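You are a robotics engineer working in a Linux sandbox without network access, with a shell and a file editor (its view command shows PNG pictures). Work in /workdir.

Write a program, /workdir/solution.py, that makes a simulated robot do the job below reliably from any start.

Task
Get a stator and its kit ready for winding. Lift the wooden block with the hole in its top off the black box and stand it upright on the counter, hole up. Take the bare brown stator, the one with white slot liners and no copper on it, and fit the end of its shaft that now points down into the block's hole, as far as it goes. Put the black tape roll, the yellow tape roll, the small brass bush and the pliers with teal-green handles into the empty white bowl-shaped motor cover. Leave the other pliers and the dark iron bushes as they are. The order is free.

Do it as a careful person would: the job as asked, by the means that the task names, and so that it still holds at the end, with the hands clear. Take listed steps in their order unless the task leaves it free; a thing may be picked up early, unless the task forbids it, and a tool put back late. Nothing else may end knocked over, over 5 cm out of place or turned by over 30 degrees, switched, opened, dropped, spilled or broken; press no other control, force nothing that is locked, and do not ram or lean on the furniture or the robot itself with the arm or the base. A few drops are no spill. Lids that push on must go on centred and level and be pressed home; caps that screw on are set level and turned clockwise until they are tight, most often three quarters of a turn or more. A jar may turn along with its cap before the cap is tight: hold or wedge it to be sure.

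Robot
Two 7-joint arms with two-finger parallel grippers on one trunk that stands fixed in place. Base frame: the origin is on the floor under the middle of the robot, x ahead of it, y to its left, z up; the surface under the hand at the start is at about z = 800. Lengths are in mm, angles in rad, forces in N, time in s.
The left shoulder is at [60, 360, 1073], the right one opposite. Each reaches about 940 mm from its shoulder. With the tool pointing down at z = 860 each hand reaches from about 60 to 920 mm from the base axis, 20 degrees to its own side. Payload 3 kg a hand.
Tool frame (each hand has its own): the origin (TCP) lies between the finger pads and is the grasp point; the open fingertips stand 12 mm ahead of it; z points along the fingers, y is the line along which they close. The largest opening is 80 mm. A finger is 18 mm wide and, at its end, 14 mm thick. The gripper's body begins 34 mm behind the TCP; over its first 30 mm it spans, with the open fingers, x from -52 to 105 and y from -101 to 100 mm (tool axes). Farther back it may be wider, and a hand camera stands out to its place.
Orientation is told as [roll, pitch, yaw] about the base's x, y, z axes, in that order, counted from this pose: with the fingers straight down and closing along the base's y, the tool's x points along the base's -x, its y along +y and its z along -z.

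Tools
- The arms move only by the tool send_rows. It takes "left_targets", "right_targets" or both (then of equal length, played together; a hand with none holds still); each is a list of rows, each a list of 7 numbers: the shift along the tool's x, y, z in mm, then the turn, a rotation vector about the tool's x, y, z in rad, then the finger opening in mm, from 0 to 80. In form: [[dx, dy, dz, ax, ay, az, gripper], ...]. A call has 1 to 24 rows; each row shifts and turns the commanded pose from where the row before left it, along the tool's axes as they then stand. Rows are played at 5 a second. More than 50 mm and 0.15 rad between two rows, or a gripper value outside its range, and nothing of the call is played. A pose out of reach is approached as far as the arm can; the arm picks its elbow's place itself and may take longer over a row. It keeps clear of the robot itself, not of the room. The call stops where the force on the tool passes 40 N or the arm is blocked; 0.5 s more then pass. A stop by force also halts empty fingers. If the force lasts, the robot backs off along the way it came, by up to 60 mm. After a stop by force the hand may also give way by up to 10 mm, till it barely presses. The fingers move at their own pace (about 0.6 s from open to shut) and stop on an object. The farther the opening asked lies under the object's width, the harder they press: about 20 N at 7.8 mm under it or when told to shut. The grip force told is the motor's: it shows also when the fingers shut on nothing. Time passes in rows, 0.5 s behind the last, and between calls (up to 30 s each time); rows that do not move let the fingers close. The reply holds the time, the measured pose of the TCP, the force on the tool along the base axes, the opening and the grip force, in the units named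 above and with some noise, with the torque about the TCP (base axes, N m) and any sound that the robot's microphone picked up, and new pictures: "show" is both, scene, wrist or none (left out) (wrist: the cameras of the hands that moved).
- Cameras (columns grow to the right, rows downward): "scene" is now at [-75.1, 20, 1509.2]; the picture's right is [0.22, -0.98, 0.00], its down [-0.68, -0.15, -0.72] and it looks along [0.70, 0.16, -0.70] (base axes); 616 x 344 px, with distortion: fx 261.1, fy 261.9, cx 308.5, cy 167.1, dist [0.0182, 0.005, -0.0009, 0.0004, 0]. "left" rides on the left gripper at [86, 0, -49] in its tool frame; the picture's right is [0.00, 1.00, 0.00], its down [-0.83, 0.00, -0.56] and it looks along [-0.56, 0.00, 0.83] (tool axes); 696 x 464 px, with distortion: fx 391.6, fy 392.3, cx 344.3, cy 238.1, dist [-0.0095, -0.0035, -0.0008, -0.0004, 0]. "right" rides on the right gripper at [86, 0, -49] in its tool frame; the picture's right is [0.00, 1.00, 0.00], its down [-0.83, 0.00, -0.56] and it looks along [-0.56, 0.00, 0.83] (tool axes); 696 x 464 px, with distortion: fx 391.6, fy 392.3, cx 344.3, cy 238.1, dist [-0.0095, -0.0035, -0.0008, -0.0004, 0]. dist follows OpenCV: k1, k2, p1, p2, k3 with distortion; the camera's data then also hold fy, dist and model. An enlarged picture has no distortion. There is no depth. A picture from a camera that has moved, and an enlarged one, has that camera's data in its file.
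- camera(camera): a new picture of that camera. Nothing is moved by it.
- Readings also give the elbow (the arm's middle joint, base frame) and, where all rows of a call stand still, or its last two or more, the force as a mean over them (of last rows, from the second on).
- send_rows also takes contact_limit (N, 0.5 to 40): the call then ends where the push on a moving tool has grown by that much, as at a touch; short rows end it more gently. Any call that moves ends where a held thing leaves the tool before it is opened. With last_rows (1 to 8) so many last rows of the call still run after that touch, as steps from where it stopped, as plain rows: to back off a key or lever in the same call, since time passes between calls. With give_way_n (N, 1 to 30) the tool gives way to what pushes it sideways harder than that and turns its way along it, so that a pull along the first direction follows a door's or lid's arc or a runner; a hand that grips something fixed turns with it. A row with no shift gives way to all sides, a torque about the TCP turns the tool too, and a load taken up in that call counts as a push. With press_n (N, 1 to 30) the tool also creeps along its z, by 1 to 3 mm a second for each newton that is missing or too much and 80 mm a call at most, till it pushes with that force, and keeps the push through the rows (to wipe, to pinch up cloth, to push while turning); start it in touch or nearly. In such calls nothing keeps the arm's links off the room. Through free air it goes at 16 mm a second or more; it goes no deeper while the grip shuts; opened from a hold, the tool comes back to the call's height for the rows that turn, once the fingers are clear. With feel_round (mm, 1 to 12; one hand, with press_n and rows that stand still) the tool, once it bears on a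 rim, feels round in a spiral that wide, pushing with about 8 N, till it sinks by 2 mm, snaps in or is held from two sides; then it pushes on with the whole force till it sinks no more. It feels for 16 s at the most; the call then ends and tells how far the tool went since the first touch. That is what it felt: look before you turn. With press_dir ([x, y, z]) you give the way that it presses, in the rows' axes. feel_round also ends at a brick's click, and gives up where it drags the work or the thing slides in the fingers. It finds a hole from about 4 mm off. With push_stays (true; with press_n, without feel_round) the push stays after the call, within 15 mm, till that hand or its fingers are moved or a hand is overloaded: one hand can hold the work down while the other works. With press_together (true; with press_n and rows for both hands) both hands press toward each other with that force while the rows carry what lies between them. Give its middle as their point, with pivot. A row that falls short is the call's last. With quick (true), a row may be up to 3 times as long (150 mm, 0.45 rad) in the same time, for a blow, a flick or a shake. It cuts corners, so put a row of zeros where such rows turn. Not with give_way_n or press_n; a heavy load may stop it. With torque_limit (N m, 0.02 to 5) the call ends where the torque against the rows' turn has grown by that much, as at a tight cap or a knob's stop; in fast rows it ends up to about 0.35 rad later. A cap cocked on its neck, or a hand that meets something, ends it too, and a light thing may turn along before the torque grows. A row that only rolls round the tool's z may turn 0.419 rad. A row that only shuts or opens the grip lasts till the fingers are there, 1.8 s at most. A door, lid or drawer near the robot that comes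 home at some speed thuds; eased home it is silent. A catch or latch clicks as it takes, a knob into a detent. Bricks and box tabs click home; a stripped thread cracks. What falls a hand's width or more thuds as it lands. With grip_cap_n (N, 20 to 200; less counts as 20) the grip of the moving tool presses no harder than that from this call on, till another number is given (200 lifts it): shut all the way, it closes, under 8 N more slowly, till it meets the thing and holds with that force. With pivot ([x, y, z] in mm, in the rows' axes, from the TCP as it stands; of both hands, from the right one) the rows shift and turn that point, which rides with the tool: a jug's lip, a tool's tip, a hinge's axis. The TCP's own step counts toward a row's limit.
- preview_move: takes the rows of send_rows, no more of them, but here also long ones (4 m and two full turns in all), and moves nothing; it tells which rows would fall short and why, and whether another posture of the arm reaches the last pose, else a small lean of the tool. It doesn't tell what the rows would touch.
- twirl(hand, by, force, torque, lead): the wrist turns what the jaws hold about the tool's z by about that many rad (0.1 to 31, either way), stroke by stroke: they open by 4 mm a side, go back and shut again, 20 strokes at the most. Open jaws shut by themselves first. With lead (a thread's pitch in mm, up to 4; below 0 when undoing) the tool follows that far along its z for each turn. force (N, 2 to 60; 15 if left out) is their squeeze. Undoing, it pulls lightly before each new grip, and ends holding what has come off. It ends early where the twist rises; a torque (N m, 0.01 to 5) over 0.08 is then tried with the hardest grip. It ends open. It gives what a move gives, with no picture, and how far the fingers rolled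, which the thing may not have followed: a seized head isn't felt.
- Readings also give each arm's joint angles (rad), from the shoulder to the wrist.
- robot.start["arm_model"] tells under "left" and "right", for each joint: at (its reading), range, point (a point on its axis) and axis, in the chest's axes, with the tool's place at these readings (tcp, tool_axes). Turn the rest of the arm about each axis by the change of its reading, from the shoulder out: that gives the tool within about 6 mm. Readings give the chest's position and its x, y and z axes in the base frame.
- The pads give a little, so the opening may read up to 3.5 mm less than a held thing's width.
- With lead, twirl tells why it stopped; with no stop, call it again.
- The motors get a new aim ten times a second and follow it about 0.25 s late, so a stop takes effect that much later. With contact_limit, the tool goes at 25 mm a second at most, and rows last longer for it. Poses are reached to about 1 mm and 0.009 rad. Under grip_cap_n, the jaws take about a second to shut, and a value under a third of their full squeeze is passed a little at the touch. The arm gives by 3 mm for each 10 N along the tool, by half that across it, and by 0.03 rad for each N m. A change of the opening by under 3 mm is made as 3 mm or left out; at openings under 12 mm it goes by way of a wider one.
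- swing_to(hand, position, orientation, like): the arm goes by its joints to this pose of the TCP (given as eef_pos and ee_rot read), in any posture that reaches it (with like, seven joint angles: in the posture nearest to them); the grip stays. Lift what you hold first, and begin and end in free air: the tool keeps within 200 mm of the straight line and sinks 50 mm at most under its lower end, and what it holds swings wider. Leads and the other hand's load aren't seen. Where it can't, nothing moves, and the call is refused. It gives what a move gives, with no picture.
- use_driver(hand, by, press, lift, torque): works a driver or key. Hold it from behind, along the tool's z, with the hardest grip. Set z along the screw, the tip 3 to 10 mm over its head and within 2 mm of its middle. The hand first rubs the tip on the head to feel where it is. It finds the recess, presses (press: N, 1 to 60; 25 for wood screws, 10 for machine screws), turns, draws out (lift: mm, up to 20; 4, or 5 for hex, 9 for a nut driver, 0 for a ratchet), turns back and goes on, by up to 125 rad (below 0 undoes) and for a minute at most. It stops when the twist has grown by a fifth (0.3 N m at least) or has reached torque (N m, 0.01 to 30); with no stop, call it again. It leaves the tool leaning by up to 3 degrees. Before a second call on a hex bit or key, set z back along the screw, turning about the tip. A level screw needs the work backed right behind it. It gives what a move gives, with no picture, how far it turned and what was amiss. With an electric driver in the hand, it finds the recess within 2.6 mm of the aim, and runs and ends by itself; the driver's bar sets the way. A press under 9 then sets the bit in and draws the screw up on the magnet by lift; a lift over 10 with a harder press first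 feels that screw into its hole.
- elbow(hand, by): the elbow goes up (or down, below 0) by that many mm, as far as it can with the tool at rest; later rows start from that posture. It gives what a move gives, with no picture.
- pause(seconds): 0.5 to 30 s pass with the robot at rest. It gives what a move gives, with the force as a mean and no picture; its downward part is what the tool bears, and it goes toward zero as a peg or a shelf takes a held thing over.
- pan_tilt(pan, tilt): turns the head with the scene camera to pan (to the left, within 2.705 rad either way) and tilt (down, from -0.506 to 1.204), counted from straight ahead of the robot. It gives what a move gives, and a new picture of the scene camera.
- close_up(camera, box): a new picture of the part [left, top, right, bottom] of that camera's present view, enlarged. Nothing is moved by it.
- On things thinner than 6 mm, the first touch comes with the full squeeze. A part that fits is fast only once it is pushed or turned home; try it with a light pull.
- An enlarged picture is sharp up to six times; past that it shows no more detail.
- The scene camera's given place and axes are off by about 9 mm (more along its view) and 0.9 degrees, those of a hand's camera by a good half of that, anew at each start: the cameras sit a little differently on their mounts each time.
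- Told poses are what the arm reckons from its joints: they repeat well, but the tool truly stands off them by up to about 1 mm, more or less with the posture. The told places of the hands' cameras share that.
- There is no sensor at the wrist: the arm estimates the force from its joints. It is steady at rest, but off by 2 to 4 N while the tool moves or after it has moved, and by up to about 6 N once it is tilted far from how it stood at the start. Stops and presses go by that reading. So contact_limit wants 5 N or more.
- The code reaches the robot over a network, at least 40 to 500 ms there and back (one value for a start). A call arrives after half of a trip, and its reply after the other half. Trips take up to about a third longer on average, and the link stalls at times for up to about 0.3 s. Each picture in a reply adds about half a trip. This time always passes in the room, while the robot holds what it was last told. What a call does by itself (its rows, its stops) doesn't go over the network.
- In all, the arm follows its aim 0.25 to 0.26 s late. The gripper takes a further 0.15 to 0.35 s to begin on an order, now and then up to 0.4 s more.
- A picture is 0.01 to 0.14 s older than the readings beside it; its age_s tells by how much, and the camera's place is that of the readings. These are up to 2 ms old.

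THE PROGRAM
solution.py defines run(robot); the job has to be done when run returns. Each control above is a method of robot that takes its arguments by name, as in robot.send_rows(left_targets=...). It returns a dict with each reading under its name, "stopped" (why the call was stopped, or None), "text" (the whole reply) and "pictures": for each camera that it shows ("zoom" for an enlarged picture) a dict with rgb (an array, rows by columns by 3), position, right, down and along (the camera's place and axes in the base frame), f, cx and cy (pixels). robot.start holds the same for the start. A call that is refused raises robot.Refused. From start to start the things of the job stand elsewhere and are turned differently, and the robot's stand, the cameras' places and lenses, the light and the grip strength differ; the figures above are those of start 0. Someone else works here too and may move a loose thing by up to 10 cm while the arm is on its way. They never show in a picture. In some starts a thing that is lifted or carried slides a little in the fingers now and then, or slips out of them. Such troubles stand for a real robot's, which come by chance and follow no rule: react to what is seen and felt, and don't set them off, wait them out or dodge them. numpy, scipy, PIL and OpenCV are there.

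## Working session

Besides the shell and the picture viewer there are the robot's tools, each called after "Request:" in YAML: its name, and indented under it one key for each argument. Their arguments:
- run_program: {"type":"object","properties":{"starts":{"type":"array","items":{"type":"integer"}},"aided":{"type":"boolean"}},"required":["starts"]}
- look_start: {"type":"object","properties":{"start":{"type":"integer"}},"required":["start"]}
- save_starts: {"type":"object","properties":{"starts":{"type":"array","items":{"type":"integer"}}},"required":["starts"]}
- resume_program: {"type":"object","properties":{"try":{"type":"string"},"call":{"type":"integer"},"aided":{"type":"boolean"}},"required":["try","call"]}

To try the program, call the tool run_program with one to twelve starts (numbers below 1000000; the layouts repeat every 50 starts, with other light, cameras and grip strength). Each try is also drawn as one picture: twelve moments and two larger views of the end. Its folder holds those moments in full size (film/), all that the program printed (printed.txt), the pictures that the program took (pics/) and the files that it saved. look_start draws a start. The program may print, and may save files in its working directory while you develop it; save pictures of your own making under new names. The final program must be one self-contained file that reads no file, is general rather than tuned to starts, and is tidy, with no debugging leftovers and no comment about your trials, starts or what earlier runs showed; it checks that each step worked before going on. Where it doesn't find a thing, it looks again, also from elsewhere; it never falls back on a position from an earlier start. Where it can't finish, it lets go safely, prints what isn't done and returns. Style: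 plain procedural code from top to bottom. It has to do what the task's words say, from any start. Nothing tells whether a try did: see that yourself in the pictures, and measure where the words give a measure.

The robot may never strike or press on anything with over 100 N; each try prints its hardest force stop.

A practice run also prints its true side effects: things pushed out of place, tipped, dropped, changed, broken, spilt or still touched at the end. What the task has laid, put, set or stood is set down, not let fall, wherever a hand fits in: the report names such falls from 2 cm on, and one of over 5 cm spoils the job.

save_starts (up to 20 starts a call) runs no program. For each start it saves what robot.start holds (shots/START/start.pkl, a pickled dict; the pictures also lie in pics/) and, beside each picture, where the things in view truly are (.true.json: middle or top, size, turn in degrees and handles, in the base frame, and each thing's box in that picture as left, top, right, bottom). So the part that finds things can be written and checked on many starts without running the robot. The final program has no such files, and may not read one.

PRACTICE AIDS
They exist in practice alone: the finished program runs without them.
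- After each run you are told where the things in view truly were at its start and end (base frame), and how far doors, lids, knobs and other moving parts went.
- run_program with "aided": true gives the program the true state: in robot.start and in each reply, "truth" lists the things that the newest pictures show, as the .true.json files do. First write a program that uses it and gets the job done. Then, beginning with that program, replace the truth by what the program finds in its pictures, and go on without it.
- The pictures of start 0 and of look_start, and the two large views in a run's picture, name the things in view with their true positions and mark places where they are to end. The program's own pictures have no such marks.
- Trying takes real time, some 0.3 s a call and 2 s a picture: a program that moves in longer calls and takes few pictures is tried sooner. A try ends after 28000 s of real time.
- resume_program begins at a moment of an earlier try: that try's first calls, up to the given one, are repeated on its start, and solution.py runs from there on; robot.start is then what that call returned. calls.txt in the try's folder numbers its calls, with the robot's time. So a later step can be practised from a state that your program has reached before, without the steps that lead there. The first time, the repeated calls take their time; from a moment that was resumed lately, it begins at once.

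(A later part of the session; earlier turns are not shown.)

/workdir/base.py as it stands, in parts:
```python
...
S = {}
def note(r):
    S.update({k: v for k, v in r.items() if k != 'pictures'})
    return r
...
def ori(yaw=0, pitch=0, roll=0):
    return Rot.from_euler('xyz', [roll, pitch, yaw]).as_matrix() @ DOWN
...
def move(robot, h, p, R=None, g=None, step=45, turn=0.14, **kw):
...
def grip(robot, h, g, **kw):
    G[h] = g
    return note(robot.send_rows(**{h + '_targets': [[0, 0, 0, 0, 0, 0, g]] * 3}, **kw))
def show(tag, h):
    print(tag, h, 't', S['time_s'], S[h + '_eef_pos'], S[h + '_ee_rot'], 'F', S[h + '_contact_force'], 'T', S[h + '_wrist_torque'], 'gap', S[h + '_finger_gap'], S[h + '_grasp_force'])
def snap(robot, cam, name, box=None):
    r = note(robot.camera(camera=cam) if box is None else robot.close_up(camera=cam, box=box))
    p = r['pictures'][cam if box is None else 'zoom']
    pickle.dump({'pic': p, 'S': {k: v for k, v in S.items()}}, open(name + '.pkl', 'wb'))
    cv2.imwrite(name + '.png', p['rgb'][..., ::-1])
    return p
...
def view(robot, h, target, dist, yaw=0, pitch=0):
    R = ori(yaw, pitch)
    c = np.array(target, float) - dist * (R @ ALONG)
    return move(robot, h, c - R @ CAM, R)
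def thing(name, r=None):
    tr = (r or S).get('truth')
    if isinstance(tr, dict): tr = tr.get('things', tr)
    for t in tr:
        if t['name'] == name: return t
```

Request:
run_program:
  starts: [0]
  aided: true

```text
start 0: the program ran to its end; ended at 45 s after 28 calls; force stops 0; side effects: none; picture: runs/004_start0/film.png
truly, at the start (base frame, mm): wooden stator stand middle [610.0, -230.0, 905.0], turned -90.0 degrees; bare stator middle [392.0, 90.0, 866.0], turned -82.0 degrees; stator stand hole top [610.0, -230.0, 924.0], turned -90.0 degrees; insulating tape roll middle [507.0, 331.0, 809.0], turned -90.0 degrees; spare cover top [640.0, 70.0, 807.0], turned -90.0 degrees; yellow tape roll middle [490.0, 210.0, 809.0], turned -90.0 degrees; brass shaft bush middle [515.0, 21.0, 807.0], turned 117.0 degrees; teal nose pliers middle [450.0, 365.0, 808.0], turned -5.0 degrees; slate fan motor shaft middle [618.0, 505.0, 920.0], turned to 0.0 degrees (shut 0.0, open 360.0); gold fan motor shaft middle [635.0, 302.0, 879.0], turned to 0.0 degrees (shut 0.0, open 360.0); gold fan motor middle [635.0, 302.0, 833.0], turned -70.0 degrees; bottle cap middle [447.0, 647.0, 1093.0], turned -30.0 degrees; slate fan motor middle [618.0, 505.0, 833.0], turned -40.0 degrees; wound stator middle [802.0, 342.0, 879.0], turned -80.0 degrees; teal nose pliers handle middle [433.0, 388.0, 816.0], turned to 1.0 degrees (shut 0.0, open 34.0); red nose pliers middle [455.0, 395.0, 805.0], turned -15.0 degrees
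truly, at the end (base frame, mm): wooden stator stand middle [610.0, -230.0, 905.0], turned -90.0 degrees; bare stator middle [392.0, 90.0, 866.0], turned -82.0 degrees; stator stand hole top [610.0, -230.0, 924.0], turned -90.0 degrees; insulating tape roll middle [507.0, 331.0, 809.0], turned -90.0 degrees; spare cover top [640.0, 70.0, 807.0], turned -90.0 degrees; yellow tape roll middle [490.0, 210.0, 809.0], turned -90.0 degrees; brass shaft bush middle [515.0, 21.0, 807.0], turned 117.0 degrees; teal nose pliers middle [450.0, 365.0, 808.0], turned -5.0 degrees; black ballast box middle [610.0, -230.0, 827.0], turned -90.0 degrees; bottle cap middle [447.0, 647.0, 1093.0], turned -30.0 degrees; brown fan motor shaft middle [799.0, -135.0, 895.0], turned to 0.0 degrees (shut 0.0, open 360.0); slate fan motor shaft middle [618.0, 505.0, 920.0], turned to 0.0 degrees (shut 0.0, open 360.0); brown fan motor middle [799.0, -135.0, 842.0], turned -90.0 degrees; water bottle middle [447.0, 647.0, 949.0], turned -30.0 degrees; tool drawer middle [491.0, -174.0, 677.0], slid to 0.0 (shut 0.0, open 300.0); spare motor cover middle [640.0, 70.0, 833.0], turned -90.0 degrees
truly, parts that move: slate fan motor shaft turns from 0 (shut) to 360 (open) degrees: 0 at the start, 0 to 0 on the way, 0 at the end; gold fan motor shaft turns from 0 (shut) to 360 (open) degrees: 0 at the start, 0 to 0 on the way, 0 at the end; teal nose pliers handle turns from 0 (shut) to 34 (open) degrees: 1 at the start, 1 to 1 on the way, 1 at the end; red nose pliers handle turns from 0 (shut) to 34 (open) degrees: 2 at the start, 2 to 2 on the way, 2 at the end; pink combination pliers handle turns from 0 (shut) to 34 (open) degrees: 5 at the start, 5 to 5 on the way, 5 at the end; capacitor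 drawer slides from 0 (shut) to 300 (open) mm: 0 at the start, 0 to 0 on the way, 0 at the end; tool drawer slides from 0 (shut) to 300 (open) mm: 0 at the start, 0 to 0 on the way, 0 at the end; brown fan motor shaft turns from 0 (shut) to 360 (open) degrees: 0 at the start, 0 to 0 on the way, 0 at the end
[{'name': 'wooden stator stand', 'centre': [610.0, -230.0, 905.0], 'size': [160.0, 120.0, 100.0], 'yaw': -90.0, 'tilt': 0, 'foot_top_z': [855.0, 955.0]}, {'name': 'bare stator', 'centre': [392.0, 90.0, 866.0], 'size': [152.0, 152.0, 145.0], 'yaw': -82.0, 'tilt': 31, 'foot_top_z': [761.0, 971.0]}, {'
 left t 3.7 [503.0, 365.0, 949.9] [0.0, 0.592, -0.002] F [0.7, -1.3, 0.9] T [0.07, 0.02, 0.11] gap 80.0 0.0
 left t 6.5 [396.8, 364.9, 931.1] [0.002, -0.201, 0.0] F [1.7, -1.6, 0.7] T [0.18, 0.1, 0.17] gap 80.0 0.0
 left t 9.9 [437.1, 279.5, 982.2] [0.005, -0.101, 1.309] F [1.0, 0.2, 0.8] T [-0.11, 0.14, 0.01] gap 80.0 0.1
 left t 13.7 [501.6, 365.9, 1169.3] [-0.003, 0.585, -0.007] F [1.7, -0.1, -0.4] T [0.02, 0.24, 0.2] gap 80.0 0.1
 right t 19.0 [433.0, 89.8, 1226.3] [-0.004, 0.586, -0.005] F [-2.6, -1.9, -1.1] T [0.0, -0.27, 0.02] gap 80.0 0.0
 right t 21.5 [435.4, 90.6, 1028.9] [0.007, 0.597, 0.003] F [-2.3, -2.0, -1.2] T [0.1, -0.3, -0.15] gap 80.0 0.0
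 right t 25.2 [353.6, -9.1, 1030.1] [-0.003, -0.203, 1.208] F [0.2, -0.2, -0.9] T [0.08, 0.02, -0.02] gap 80.0 0.1
 right t 27.4 [326.6, -78.3, 984.5] [0.0, -0.597, 1.194] F [-1.7, 0.6, -1.3] T [0.05, -0.13, 0.07] gap 80.0 0.0
 right t 33.1 [631.8, 51.9, 1046.8] [0.005, 0.422, 0.005] F [-1.0, -1.5, -0.4] T [0.06, -0.06, -0.05] gap 80.0 0.1
 right t 35.6 [569.1, 68.8, 990.0] [0.0, 0.005, -0.002] F [0.8, 0.7, 0.2] T [-0.09, 0.1, 0.02] gap 80.0 0.1
 right t 40.9 [552.4, -228.4, 1217.4] [-0.01, 0.595, -0.005] F [-1.8, -1.6, -0.4] T [0.0, -0.15, -0.13] gap 80.0 0.0
 right t 44.4 [490.8, -230.3, 1083.8] [0.003, -0.201, 0.0] F [-0.6, 0.4, 0.8] T [0.09, 0.03, 0.08] gap 80.0 0.0
taken
```

```bash
cd /workdir; ls runs/004_start0; cat > mont.py <<'E'
import sys,cv2,numpy as np
def mont(files,out,cols=2,scale=1.0):
    ims=[cv2.imread(f) if isinstance(f,str) else f for f in files]
    h=max(i.shape[0] for i in ims); w=max(i.shape[1] for i in ims)
    ims=[cv2.copyMakeBorder(i,0,h-i.shape[0],0,w-i.shape[1],cv2.BORDER_CONSTANT) for i in ims]
    while len(ims)%cols: ims.append(np.zeros_like(ims[0]))
    m=np.vstack([np.hstack(ims[i:i+cols]) for i in range(0,len(ims),cols)])
    if scale!=1: m=cv2.resize(m,None,fx=scale,fy=scale,interpolation=cv2.INTER_AREA if scale<1 else cv2.INTER_CUBIC)
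    cv2.imwrite(out,m)
if __name__=='__main__':
    mont(sys.argv[4:],sys.argv[1],int(sys.argv[2]),float(sys.argv[3]))
E
cd runs/004_start0; python3 ../../mont.py ../../v/a.png 2 1 pl_top.png pl_front.png pl_side.png pl_hi.png;  python3 ../../mont.py ../../v/b.png 2 1 st_hi.png st_top.png st_side.png st_side2.png;  python3 ../../mont.py ../../v/c.png 2 1 co_top.png co_front.png bl_top.png bl_front.png; head -c 1500 calls.txt
```

```text
bl_front.pkl
bl_front.png
bl_top.pkl
bl_top.png
calls.txt
co_front.pkl
co_front.png
co_top.pkl
co_top.png
film
film.png
pics
pl_front.pkl
pl_front.png
pl_hi.pkl
pl_hi.png
pl_side.pkl
pl_side.png
pl_top.pkl
pl_top.png
printed.txt
solution.py
st_hi.pkl
st_hi.png
st_side.pkl
st_side.png
st_side2.pkl
st_side2.png
st_top.pkl
st_top.png
1 1.8 s send_rows
2 3.7 s send_rows
3 4.1 s camera
4 6.5 s send_rows
5 6.9 s camera
6 9.9 s send_rows
7 10.3 s camera
8 13.7 s send_rows
9 14.1 s camera
10 16.1 s send_rows
11 19.0 s send_rows
12 19.3 s camera
13 21.5 s send_rows
14 21.9 s camera
15 25.2 s send_rows
16 25.5 s camera
17 27.4 s send_rows
18 27.8 s camera
19 30.9 s send_rows
20 33.1 s send_rows
21 33.5 s camera
22 35.6 s send_rows
23 36.0 s camera
24 38.1 s send_rows
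25 40.9 s send_rows
26 41.3 s camera
27 44.4 s send_rows
28 44.7 s camera
```

View /workdir/v/a.png

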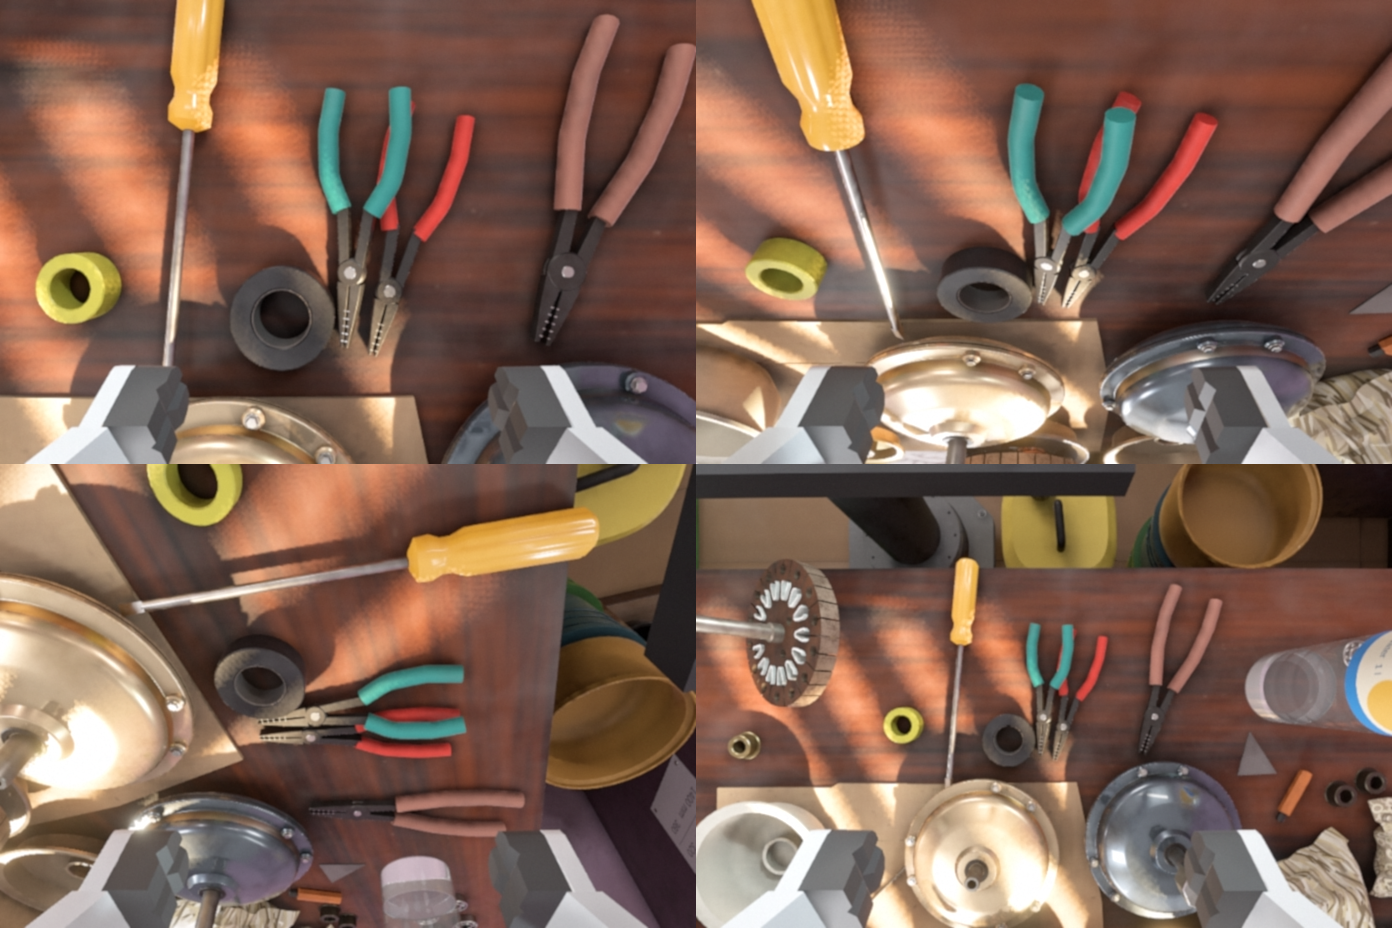

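View /workdir/v/b.png

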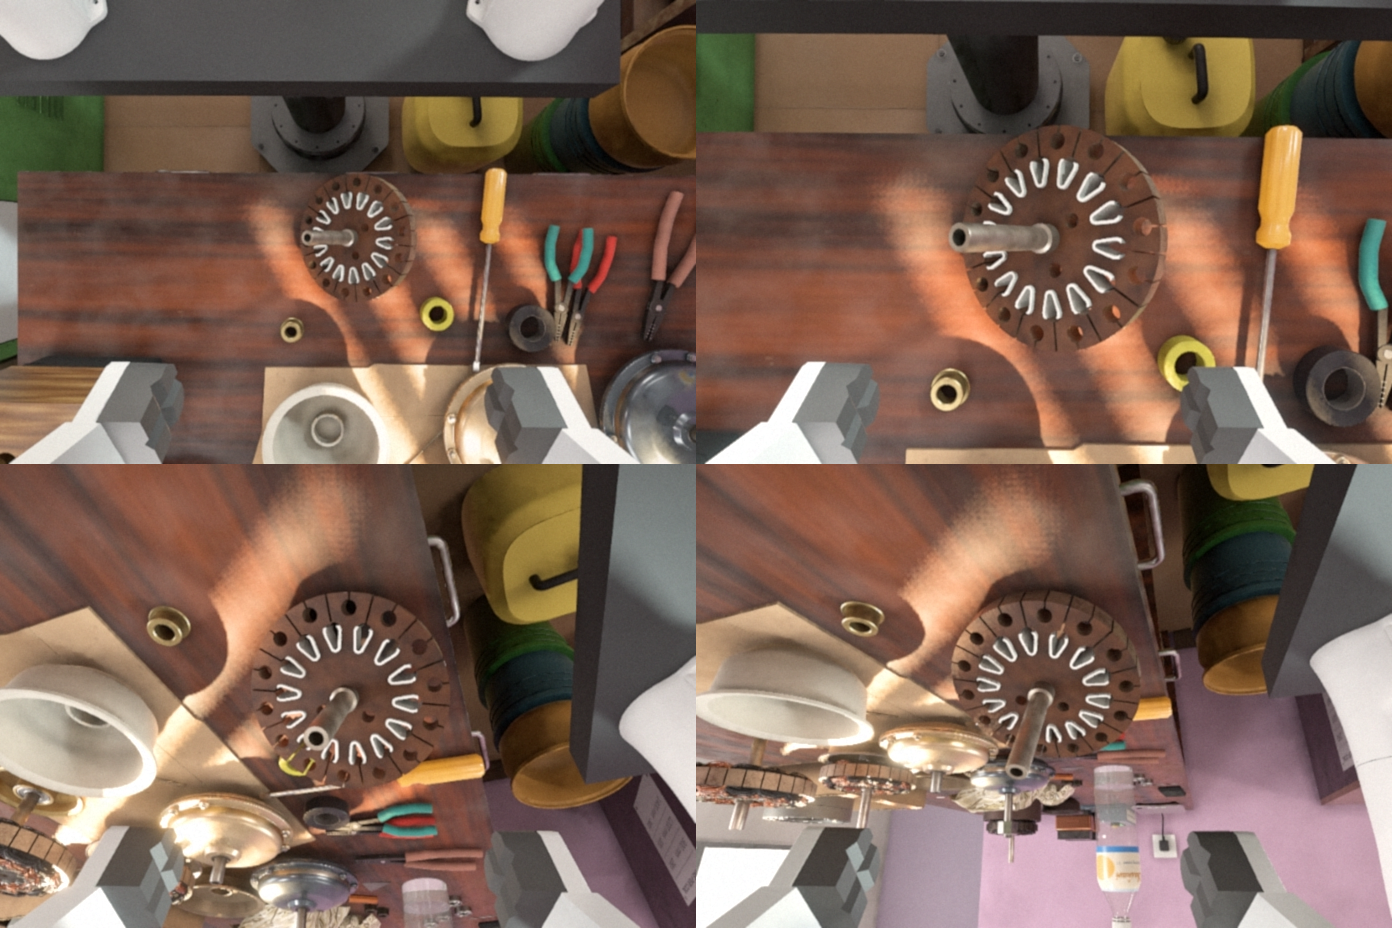

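View /workdir/v/c.png

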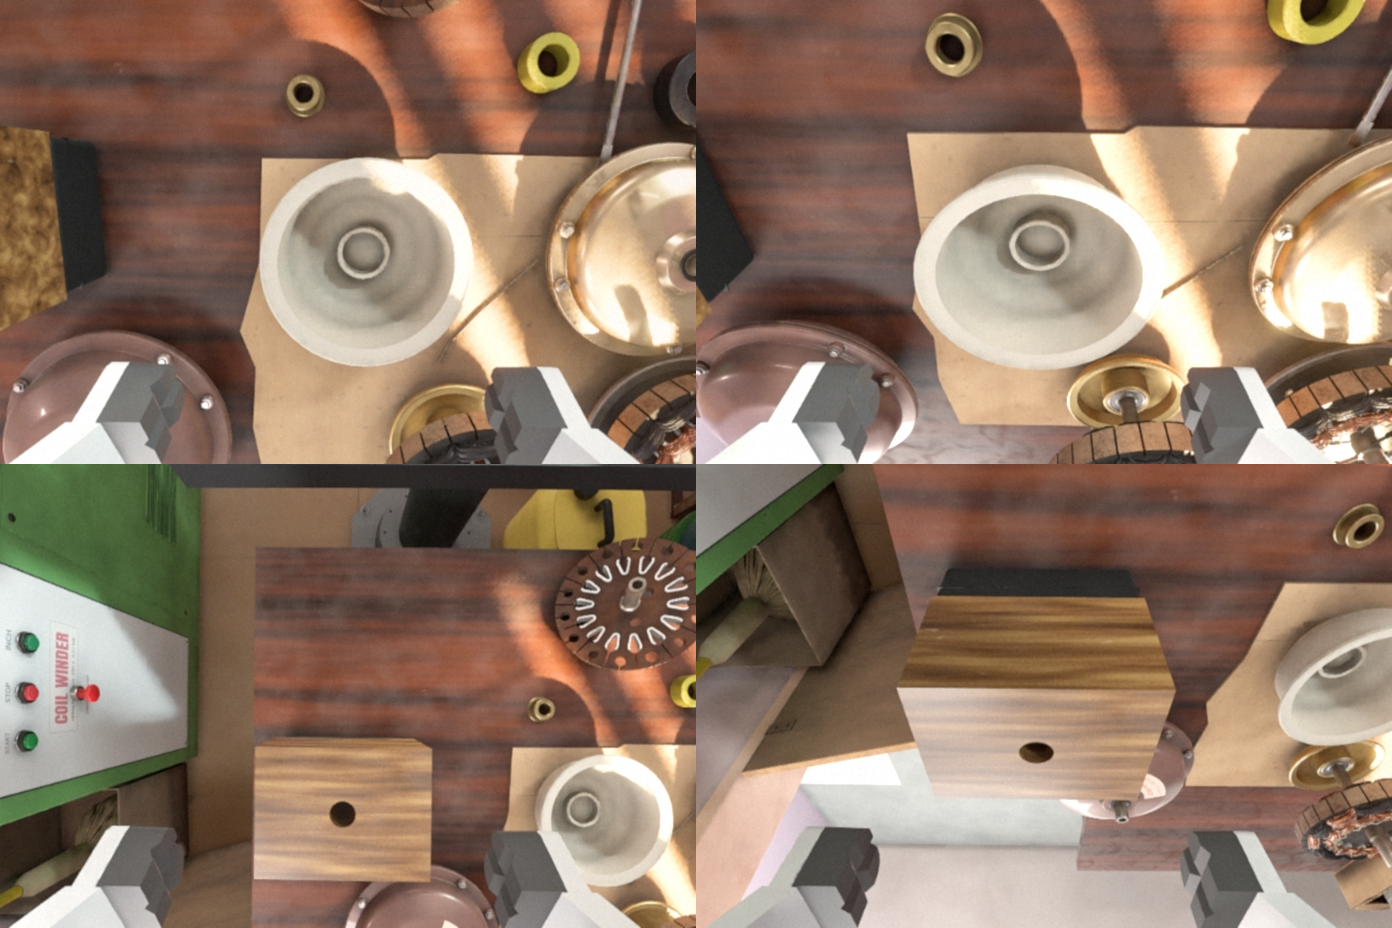

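```bash
cd /workdir; cat > geo.py <<'E'
import numpy as np, pickle, cv2
def ray(p,uv):
    K=np.array([[p['f'],0,p['cx']],[0,p.get('fy',p['f']),p['cy']],[0,0,1]])
    n=cv2.undistortPoints(np.array(uv,float).reshape(-1,1,2),K,np.array(p.get('dist',np.zeros(5)),float)).reshape(-1,2)
    d=n[:,:1]*p['right']+n[:,1:]*p['down']+p['along']
    return d/np.linalg.norm(d,axis=1,keepdims=True)
def onz(p,uv,z):
    d=ray(p,uv); return p['position']+d*((z-p['position'][2])/d[:,2:])
def tri(obs):
    A=np.zeros((3,3));b=np.zeros(3)
    for p,uv in obs:
        d=ray(p,uv)[0];M=np.eye(3)-np.outer(d,d);A+=M;b+=M@p['position']
    return np.linalg.solve(A,b)
def L(f): return pickle.load(open(f,'rb'))['pic']
E
python3 -c "
from geo import *
np.set_printoptions(precision=1,suppress=True)
d='runs/004_start0/'
a,b,c=L(d+'st_top.pkl'),L(d+'st_side.pkl'),L(d+'st_side2.pkl')
t=tri([(a,(959-696,238)),(b,(315,738-464)),(c,(1017-696,771-464))]);print(t)
f=tri([(a,(1046-696,238)),(b,(345,702-464)),(c,(1041-696,701-464))]);print(f,np.linalg.norm(t-f),(t-f)/np.linalg.norm(t-f)*100)
a,b,c=L(d+'co_top.pkl'),L(d+'co_front.pkl'),L(d+'st_hi.pkl')
t=tri([(a,(363,252)),(b,(1040-696,245)),(c,(326,430))]);print(t)
print(onz(a,[(337,252),(389,252),(341,252),(385,252)],t[2]))
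print(onz(a,[(260,262),(473,262),(278,262),(455,262),(366,158),(366,366),(366,175),(366,350)],863))
"
cat base.py > solution.py; cat >> solution.py <<'E'
def run(robot):
    note(robot.start)
    c = np.array(thing('bare stator')['centre'])
    move(robot, 'right', [450, -100, 1150], ori())
    grip(robot, 'right', 40)
    view(robot, 'left', [450, -100, 1150], 400, -0.5, -0.9); show('', 'left'); snap(robot, 'left', 'f1'); snap(robot, 'left', 'f1z', [270,170,420,270])
    move(robot, 'right', [450, -100, 1150], ori(1.07)); snap(robot, 'left', 'f2'); snap(robot, 'left', 'f2z', [270,170,420,270])
    move(robot, 'right', [450, -100, 1150], ori(-0.5)); snap(robot, 'left', 'f3'); snap(robot, 'left', 'f3z', [270,170,420,270])
    grip(robot, 'right', 0); show('shut', 'right')
E
```

```text
[394.1  52.1 927.6]
[394.   94.9 863.6] 77.00077592510935 [  0.1 -55.7  83.1]
[640.6  68.1 817. ]
[[640.8  47.9 817. ]
 [640.7  90.  817. ]
 [640.8  51.1 817. ]
 [640.7  86.8 817. ]]
[[638.2  -4.8 863. ]
 [637.9 143.  863. ]
 [638.2   7.7 863. ]
 [637.9 130.4 863. ]
 [567.6  67.6 863. ]
 [715.7  69.7 863. ]
 [578.6  67.8 863. ]
 [703.2  69.5 863. ]]
```

Request:
run_program:
  starts: [0]
  aided: true

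```text
start 0: the program ran to its end; ended at 18 s after 12 calls; force stops 0; side effects: none; picture: runs/005_start0/film.png
truly, at the start (base frame, mm): wooden stator stand middle [610.0, -230.0, 905.0], turned -90.0 degrees; bare stator middle [392.0, 90.0, 866.0], turned -82.0 degrees; stator stand hole top [610.0, -230.0, 924.0], turned -90.0 degrees; insulating tape roll middle [507.0, 331.0, 809.0], turned -90.0 degrees; spare cover top [640.0, 70.0, 807.0], turned -90.0 degrees; yellow tape roll middle [490.0, 210.0, 809.0], turned -90.0 degrees; brass shaft bush middle [515.0, 21.0, 807.0], turned 117.0 degrees; teal nose pliers middle [450.0, 365.0, 808.0], turned -5.0 degrees; slate fan motor shaft middle [618.0, 505.0, 920.0], turned to 0.0 degrees (shut 0.0, open 360.0); gold fan motor shaft middle [635.0, 302.0, 879.0], turned to 0.0 degrees (shut 0.0, open 360.0); gold fan motor middle [635.0, 302.0, 833.0], turned -70.0 degrees; bottle cap middle [447.0, 647.0, 1093.0], turned -30.0 degrees; slate fan motor middle [618.0, 505.0, 833.0], turned -40.0 degrees; wound stator middle [802.0, 342.0, 879.0], turned -80.0 degrees; teal nose pliers handle middle [433.0, 388.0, 816.0], turned to 1.0 degrees (shut 0.0, open 34.0); red nose pliers middle [455.0, 395.0, 805.0], turned -15.0 degrees
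truly, at the end (base frame, mm): wooden stator stand middle [610.0, -230.0, 905.0], turned -90.0 degrees; bare stator middle [392.0, 90.0, 866.0], turned -82.0 degrees; stator stand hole top [610.0, -230.0, 924.0], turned -90.0 degrees; spare cover top [640.0, 70.0, 807.0], turned -90.0 degrees; brass shaft bush middle [515.0, 21.0, 807.0], turned 117.0 degrees; black ballast box middle [610.0, -230.0, 827.0], turned -90.0 degrees; spare motor cover middle [640.0, 70.0, 833.0], turned -90.0 degrees; brown fan motor shaft middle [799.0, -135.0, 895.0], turned to 0.0 degrees (shut 0.0, open 360.0)
truly, parts that move: slate fan motor shaft turns from 0 (shut) to 360 (open) degrees: 0 at the start, 0 to 0 on the way, 0 at the end; gold fan motor shaft turns from 0 (shut) to 360 (open) degrees: 0 at the start, 0 to 0 on the way, 0 at the end; teal nose pliers handle turns from 0 (shut) to 34 (open) degrees: 1 at the start, 1 to 1 on the way, 1 at the end; brown fan motor shaft turns from 0 (shut) to 360 (open) degrees: 0 at the start, 0 to 0 on the way, 0 at the end
 left t 6.3 [181.5, 46.6, 1217.0] [0.004, -0.897, -0.496] F [1.2, -2.0, -0.5] T [0.07, -0.14, 0.2] gap 80.0 0.0
shut right t 17.8 [450.2, -99.8, 1150.1] [-0.002, -0.002, -0.497] F [-1.6, -0.4, -0.1] T [0.03, -0.14, 0.03] gap 0.0 16.2
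```

```bash
cd /workdir/runs/005_start0; python3 ../../mont.py ../../v/a.png 2 0.8 f2.png f2z.png f3.png f3z.png; cd ../..; python3 -c "
from geo import *
p=L('runs/005_start0/f2z.pkl'); print({k:(v.shape if k=='rgb' else v) for k,v in p.items()})"
```

```text
{'position': array([ 100.4,   91.1, 1179.8]), 'right': array([0.4768, 0.879 , 0.0011]), 'down': array([ 0.0694, -0.0389,  0.9969]), 'along': array([ 0.8762, -0.4753, -0.0795]), 'f': 1803.5, 'cx': 344.6, 'cy': 312.9, 'age_s': 0.115, 'rgb': (460, 696, 3)}
```

View /workdir/v/a.png

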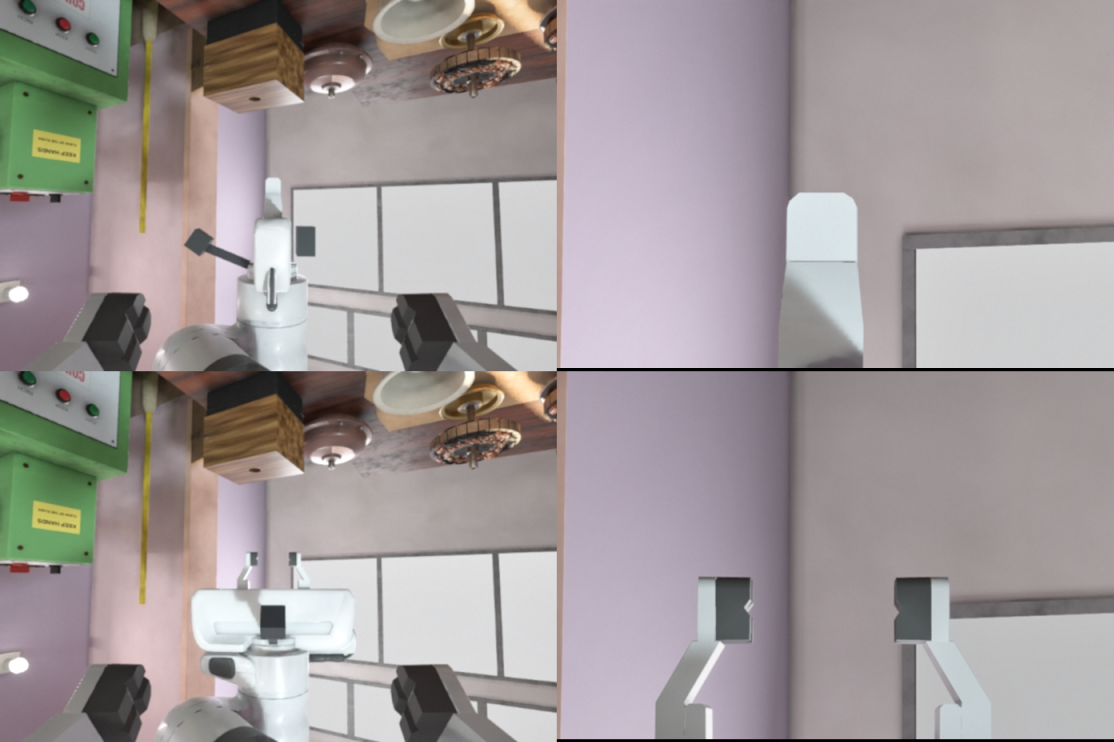

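```bash
cd /workdir; cat base.py > solution.py; cat >> solution.py <<'E'
def tr(robot, *names):
    note(robot.camera(camera='scene'))
    for n in names:
        t = thing(n); print('   ', n, t and (t['centre'], t['yaw'], t['tilt']))
def run(robot):
    note(robot.start)
    b = np.array(thing('wooden stator stand')['centre']); c = np.array(thing('bare stator')['centre'])
    h = 'right'; R = ori(np.pi / 2)
    p = b + [-7 - 29, 0, 50]
    move(robot, h, p + [0, 0, 60], R, 58); move(robot, h, p + [0, 0, 20], R); move(robot, h, p + [0, 0, 16], R); show('above', h)
    move(robot, h, p + [0, 0, -5], R, contact_limit=8); show('in', h)
    grip(robot, h, 0); show('grip', h); tr(robot, 'wooden stator stand')
    move(robot, h, p + [0, 0, 25], R, step=10); show('lift', h); tr(robot, 'wooden stator stand')
    note(robot.pause(seconds=3)); show('pause', h); tr(robot, 'wooden stator stand')
    snap(robot, h, 'b1')
    move(robot, h, p + [0, 0, -5], R, contact_limit=15); show('down', h)
    grip(robot, h, 58); move(robot, h, p + [0, 0, 100], R); tr(robot, 'wooden stator stand')
    a = np.array([0, -np.sin(.54), np.cos(.54)])
    R = ori(0, 0, 0.54)
    g = c + a * (72.5 - 18)
    move(robot, h, g + a * 100, R, 50); snap(robot, h, 's0')
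    move(robot, h, g, R); grip(robot, h, 0); show('grip', h); snap(robot, h, 's1')
    move(robot, h, g + [0, 0, 40], R, step=10); show('lift', h); tr(robot, 'bare stator')
    move(robot, h, g + [0, 0, 200], ori(), step=20); show('lift', h); tr(robot, 'bare stator'); snap(robot, h, 's2')
    note(robot.pause(seconds=3)); show('pause', h); tr(robot, 'bare stator')
    view(robot, 'left', g + [0, 0, 100], 300, -1.4, -0.9); show('', 'left'); snap(robot, 'left', 's3')
    tr(robot, 'bare stator')
E
```

```text
(no output)
```

Request:
run_program:
  starts: [0]
  aided: true

```text
start 0: the program ran to its end; ended at 46 s after 30 calls; force stops 0; side effects: stator is still touched; picture: runs/006_start0/film.png
truly, at the start (base frame, mm): wooden stator stand middle [610.0, -230.0, 905.0], turned -90.0 degrees; bare stator middle [392.0, 90.0, 866.0], turned -82.0 degrees; stator stand hole top [610.0, -230.0, 924.0], turned -90.0 degrees; insulating tape roll middle [507.0, 331.0, 809.0], turned -90.0 degrees; spare cover top [640.0, 70.0, 807.0], turned -90.0 degrees; yellow tape roll middle [490.0, 210.0, 809.0], turned -90.0 degrees; brass shaft bush middle [515.0, 21.0, 807.0], turned 117.0 degrees; teal nose pliers middle [450.0, 365.0, 808.0], turned -5.0 degrees; slate fan motor shaft middle [618.0, 505.0, 920.0], turned to 0.0 degrees (shut 0.0, open 360.0); gold fan motor shaft middle [635.0, 302.0, 879.0], turned to 0.0 degrees (shut 0.0, open 360.0); gold fan motor middle [635.0, 302.0, 833.0], turned -70.0 degrees; bottle cap middle [447.0, 647.0, 1093.0], turned -30.0 degrees; slate fan motor middle [618.0, 505.0, 833.0], turned -40.0 degrees; wound stator middle [802.0, 342.0, 879.0], turned -80.0 degrees; teal nose pliers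 handle middle [433.0, 388.0, 816.0], turned to 1.0 degrees (shut 0.0, open 34.0); red nose pliers middle [455.0, 395.0, 805.0], turned -15.0 degrees
truly, at the end (base frame, mm): wooden stator stand middle [611.0, -229.0, 905.0], turned -90.0 degrees; bare stator middle [393.0, 62.0, 1054.0], turned -84.0 degrees; stator stand hole top [611.0, -229.0, 924.0], turned -90.0 degrees; insulating tape roll middle [507.0, 331.0, 809.0], turned -90.0 degrees; yellow tape roll middle [490.0, 210.0, 809.0], turned -90.0 degrees; brass shaft bush middle [515.0, 21.0, 807.0], turned 117.0 degrees; teal nose pliers middle [450.0, 365.0, 808.0], turned -5.0 degrees; yellow screwdriver middle [435.0, 273.0, 812.0], turned 85.0 degrees; teal nose pliers handle middle [433.0, 388.0, 816.0], turned to 1.0 degrees (shut 0.0, open 34.0); red nose pliers middle [455.0, 395.0, 805.0], turned -15.0 degrees; red nose pliers handle middle [446.0, 419.0, 805.0], turned to 2.0 degrees (shut 0.0, open 34.0); gold fan motor shaft middle [635.0, 302.0, 879.0], turned to 0.0 degrees (shut 0.0, open 360.0); pink combination pliers middle [428.0, 506.0, 807.0], turned -19.0 degrees; gold fan motor middle [635.0, 302.0, 833.0], turned -70.0 degrees; spare motor cover middle [640.0, 70.0, 833.0], turned -90.0 degrees; pink combination pliers handle middle [417.0, 539.0, 807.0], turned to 5.0 degrees (shut 0.0, open 34.0)
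truly, parts that move: slate fan motor shaft turns from 0 (shut) to 360 (open) degrees: 0 at the start, 0 to 0 on the way, 0 at the end; gold fan motor shaft turns from 0 (shut) to 360 (open) degrees: 0 at the start, 0 to 0 on the way, 0 at the end; teal nose pliers handle turns from 0 (shut) to 34 (open) degrees: 1 at the start, 1 to 1 on the way, 1 at the end; brown fan motor shaft turns from 0 (shut) to 360 (open) degrees: 0 at the start, 0 to 0 on the way, 0 at the end; tool drawer slides from 0 (shut) to 300 (open) mm: 0 at the start, 0 to 0 on the way, 0 at the end; capacitor drawer slides from 0 (shut) to 300 (open) mm: 0 at the start, 0 to 0 on the way, 0 at the end; red nose pliers handle turns from 0 (shut) to 34 (open) degrees: 2 at the start, 2 to 2 on the way, 2 at the end; pink combination pliers handle turns from 0 (shut) to 34 (open) degrees: 5 at the start, 5 to 5 on the way, 5 at the end
above right t 5.3 [574.3, -229.4, 971.2] [-0.003, 0.003, 1.571] F [-0.1, 0.2, 1.0] T [-0.01, -0.02, 0.15] gap 57.9 0.2
in right t 7.0 [574.2, -230.2, 949.9] [-0.003, 0.002, 1.571] F [0.4, -0.4, -0.3] T [-0.1, 0.05, 0.05] gap 57.9 0.1
grip right t 8.9 [573.9, -230.5, 949.8] [0.003, 0.003, 1.566] F [0.0, 0.2, -0.3] T [-0.02, -0.08, 0.08] gap 48.0 20.2
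    wooden stator stand ([610.0, -230.0, 905.0], -90.0, 0)
lift right t 11.3 [573.1, -230.5, 979.3] [0.002, -0.005, 1.574] F [-0.6, -0.5, -10.8] T [0.03, 0.38, 0.05] gap 48.0 19.7
    wooden stator stand ([609.0, -229.0, 935.0], -90.0, 1)
pause right t 15.8 [573.2, -230.6, 979.5] [0.002, -0.005, 1.574] F [0.0, -1.0, -10.9] T [0.04, 0.41, 0.05] gap 48.0 20.3
    wooden stator stand ([609.0, -229.0, 934.0], -90.0, 1)
down right t 19.0 [574.5, -229.6, 951.0] [0.0, 0.002, 1.565] F [-0.2, -0.9, -10.5] T [-0.01, 0.37, 0.14] gap 48.0 19.6
    wooden stator stand ([611.0, -229.0, 905.0], -90.0, 0)
grip right t 30.4 [392.2, 62.0, 912.2] [0.537, -0.002, 0.004] F [-2.4, -0.5, -1.8] T [-0.05, -0.1, -0.05] gap 14.9 20.2
lift right t 33.0 [392.1, 61.4, 953.2] [0.537, -0.004, 0.004] F [-1.6, 1.3, -15.9] T [-0.49, -0.12, -0.15] gap 17.4 19.9
    bare stator ([392.0, 85.0, 902.0], -83.0, 23)
lift right t 36.2 [393.1, 60.7, 1112.8] [0.021, 0.0, -0.009] F [-0.8, -0.9, -14.3] T [0.03, -0.05, -0.03] gap 14.9 19.7
    bare stator ([393.0, 62.0, 1054.0], -84.0, 1)
pause right t 41.2 [392.7, 61.7, 1113.1] [0.005, -0.002, -0.009] F [0.3, -0.9, -14.6] T [0.08, 0.01, 0.0] gap 14.9 19.6
    bare stator ([393.0, 62.0, 1054.0], -84.0, 1)
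 left t 45.1 [356.4, 265.3, 1072.8] [0.004, -0.901, -1.403] F [1.2, -2.5, -1.2] T [0.25, -0.09, 0.2] gap 80.0 0.2
    bare stator ([393.0, 62.0, 1054.0], -84.0, 1)
```

```bash
cd /workdir/runs/006_start0; python3 ../../mont.py ../../v/a.png 2 0.8 b1.png s0.png s2.png s3.png
```

```text
(no output)
```

View /workdir/v/a.png

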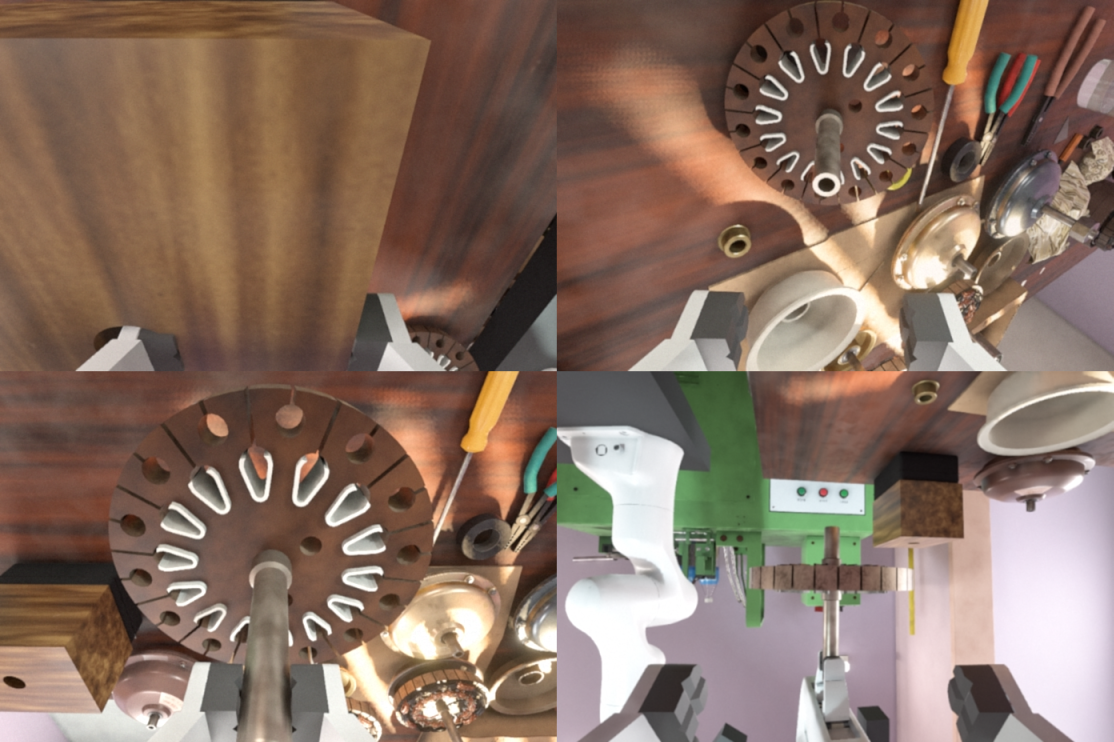

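```bash
cd /workdir; cat base.py > solution.py; cat >> solution.py <<'E'
KIT = ['insulating tape roll', 'yellow tape roll', 'brass shaft bush', 'teal nose pliers']
def tr(robot, *names):
    note(robot.camera(camera='left'))
    for n in names:
        t = thing(n); print('   ', n, t and (t['centre'], t['yaw'], t['tilt']))
def run(robot):
    note(robot.start)
    P = {n: np.array(thing(n)['centre']) for n in KIT}
    C = np.array(thing('spare cover')['top'])
    r = robot.preview_move(left_targets=[[-100, 0, 100, 0, 0, 0, 80], [-500, 0, 0, 0, 0, 0, 80], [500, 0, 0, 0, 0, 3.0, 80]]); print({k: v for k, v in r.items() if k != 'truth'})
    r = robot.preview_move(left_targets=[[-100, 0, 100, 0, 0, 0, 80], [0, 0, 0, 0, 0, -3.0, 80]]); print(r['text'])
    r = robot.preview_move(left_targets=[[-10, 0, 100, 0, 0, 0, 80]]); print(r['text'])
    move(robot, 'right', [400, -350, 1200], ori())
    h = 'left'
    def pp(p, R, g, q, Q, g2):
        p = np.array(p, float); q = np.array(q, float)
        move(robot, h, [p[0], p[1], 1000], R, g); move(robot, h, p + [0, 0, 30], R); move(robot, h, p, R, contact_limit=8); show('at', h)
        grip(robot, h, 0); show('grip', h)
        move(robot, h, p + [0, 0, 40], R, step=15); move(robot, h, [p[0], p[1], 1000], R); move(robot, h, [q[0], q[1], 1000], Q); move(robot, h, q + [0, 0, 50], Q); show('over', h); tr(robot, *KIT)
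        move(robot, h, q, Q, contact_limit=6); show('down', h); tr(robot, *KIT)
        grip(robot, h, S[h + '_finger_gap'] + g2); move(robot, h, [q[0], q[1], 1000], Q); tr(robot, *KIT)
    b = P[KIT[0]]
    pp([b[0], b[1] - 22, 820], ori(), 26, [C[0], C[1] + 18 - 22, 826], ori(), 6)
    b = P[KIT[1]]
    pp([b[0], b[1], 820], ori(-1.57), 56, [C[0], C[1] - 27, 826], ori(-1.57), 4)
    snap(robot, h, 'a')
    y = np.radians(-8)
    pp([421, 374, 818], ori(y, 0, 0.3), 58, [C[0] - 45, C[1], 866], ori(0, 0.48), 8)
    view(robot, h, C, 280, 0, 0.3); snap(robot, h, 'b')
    view(robot, h, C, 280, -1.3, -0.3); snap(robot, h, 'c')
E
```

```text
(no output)
```

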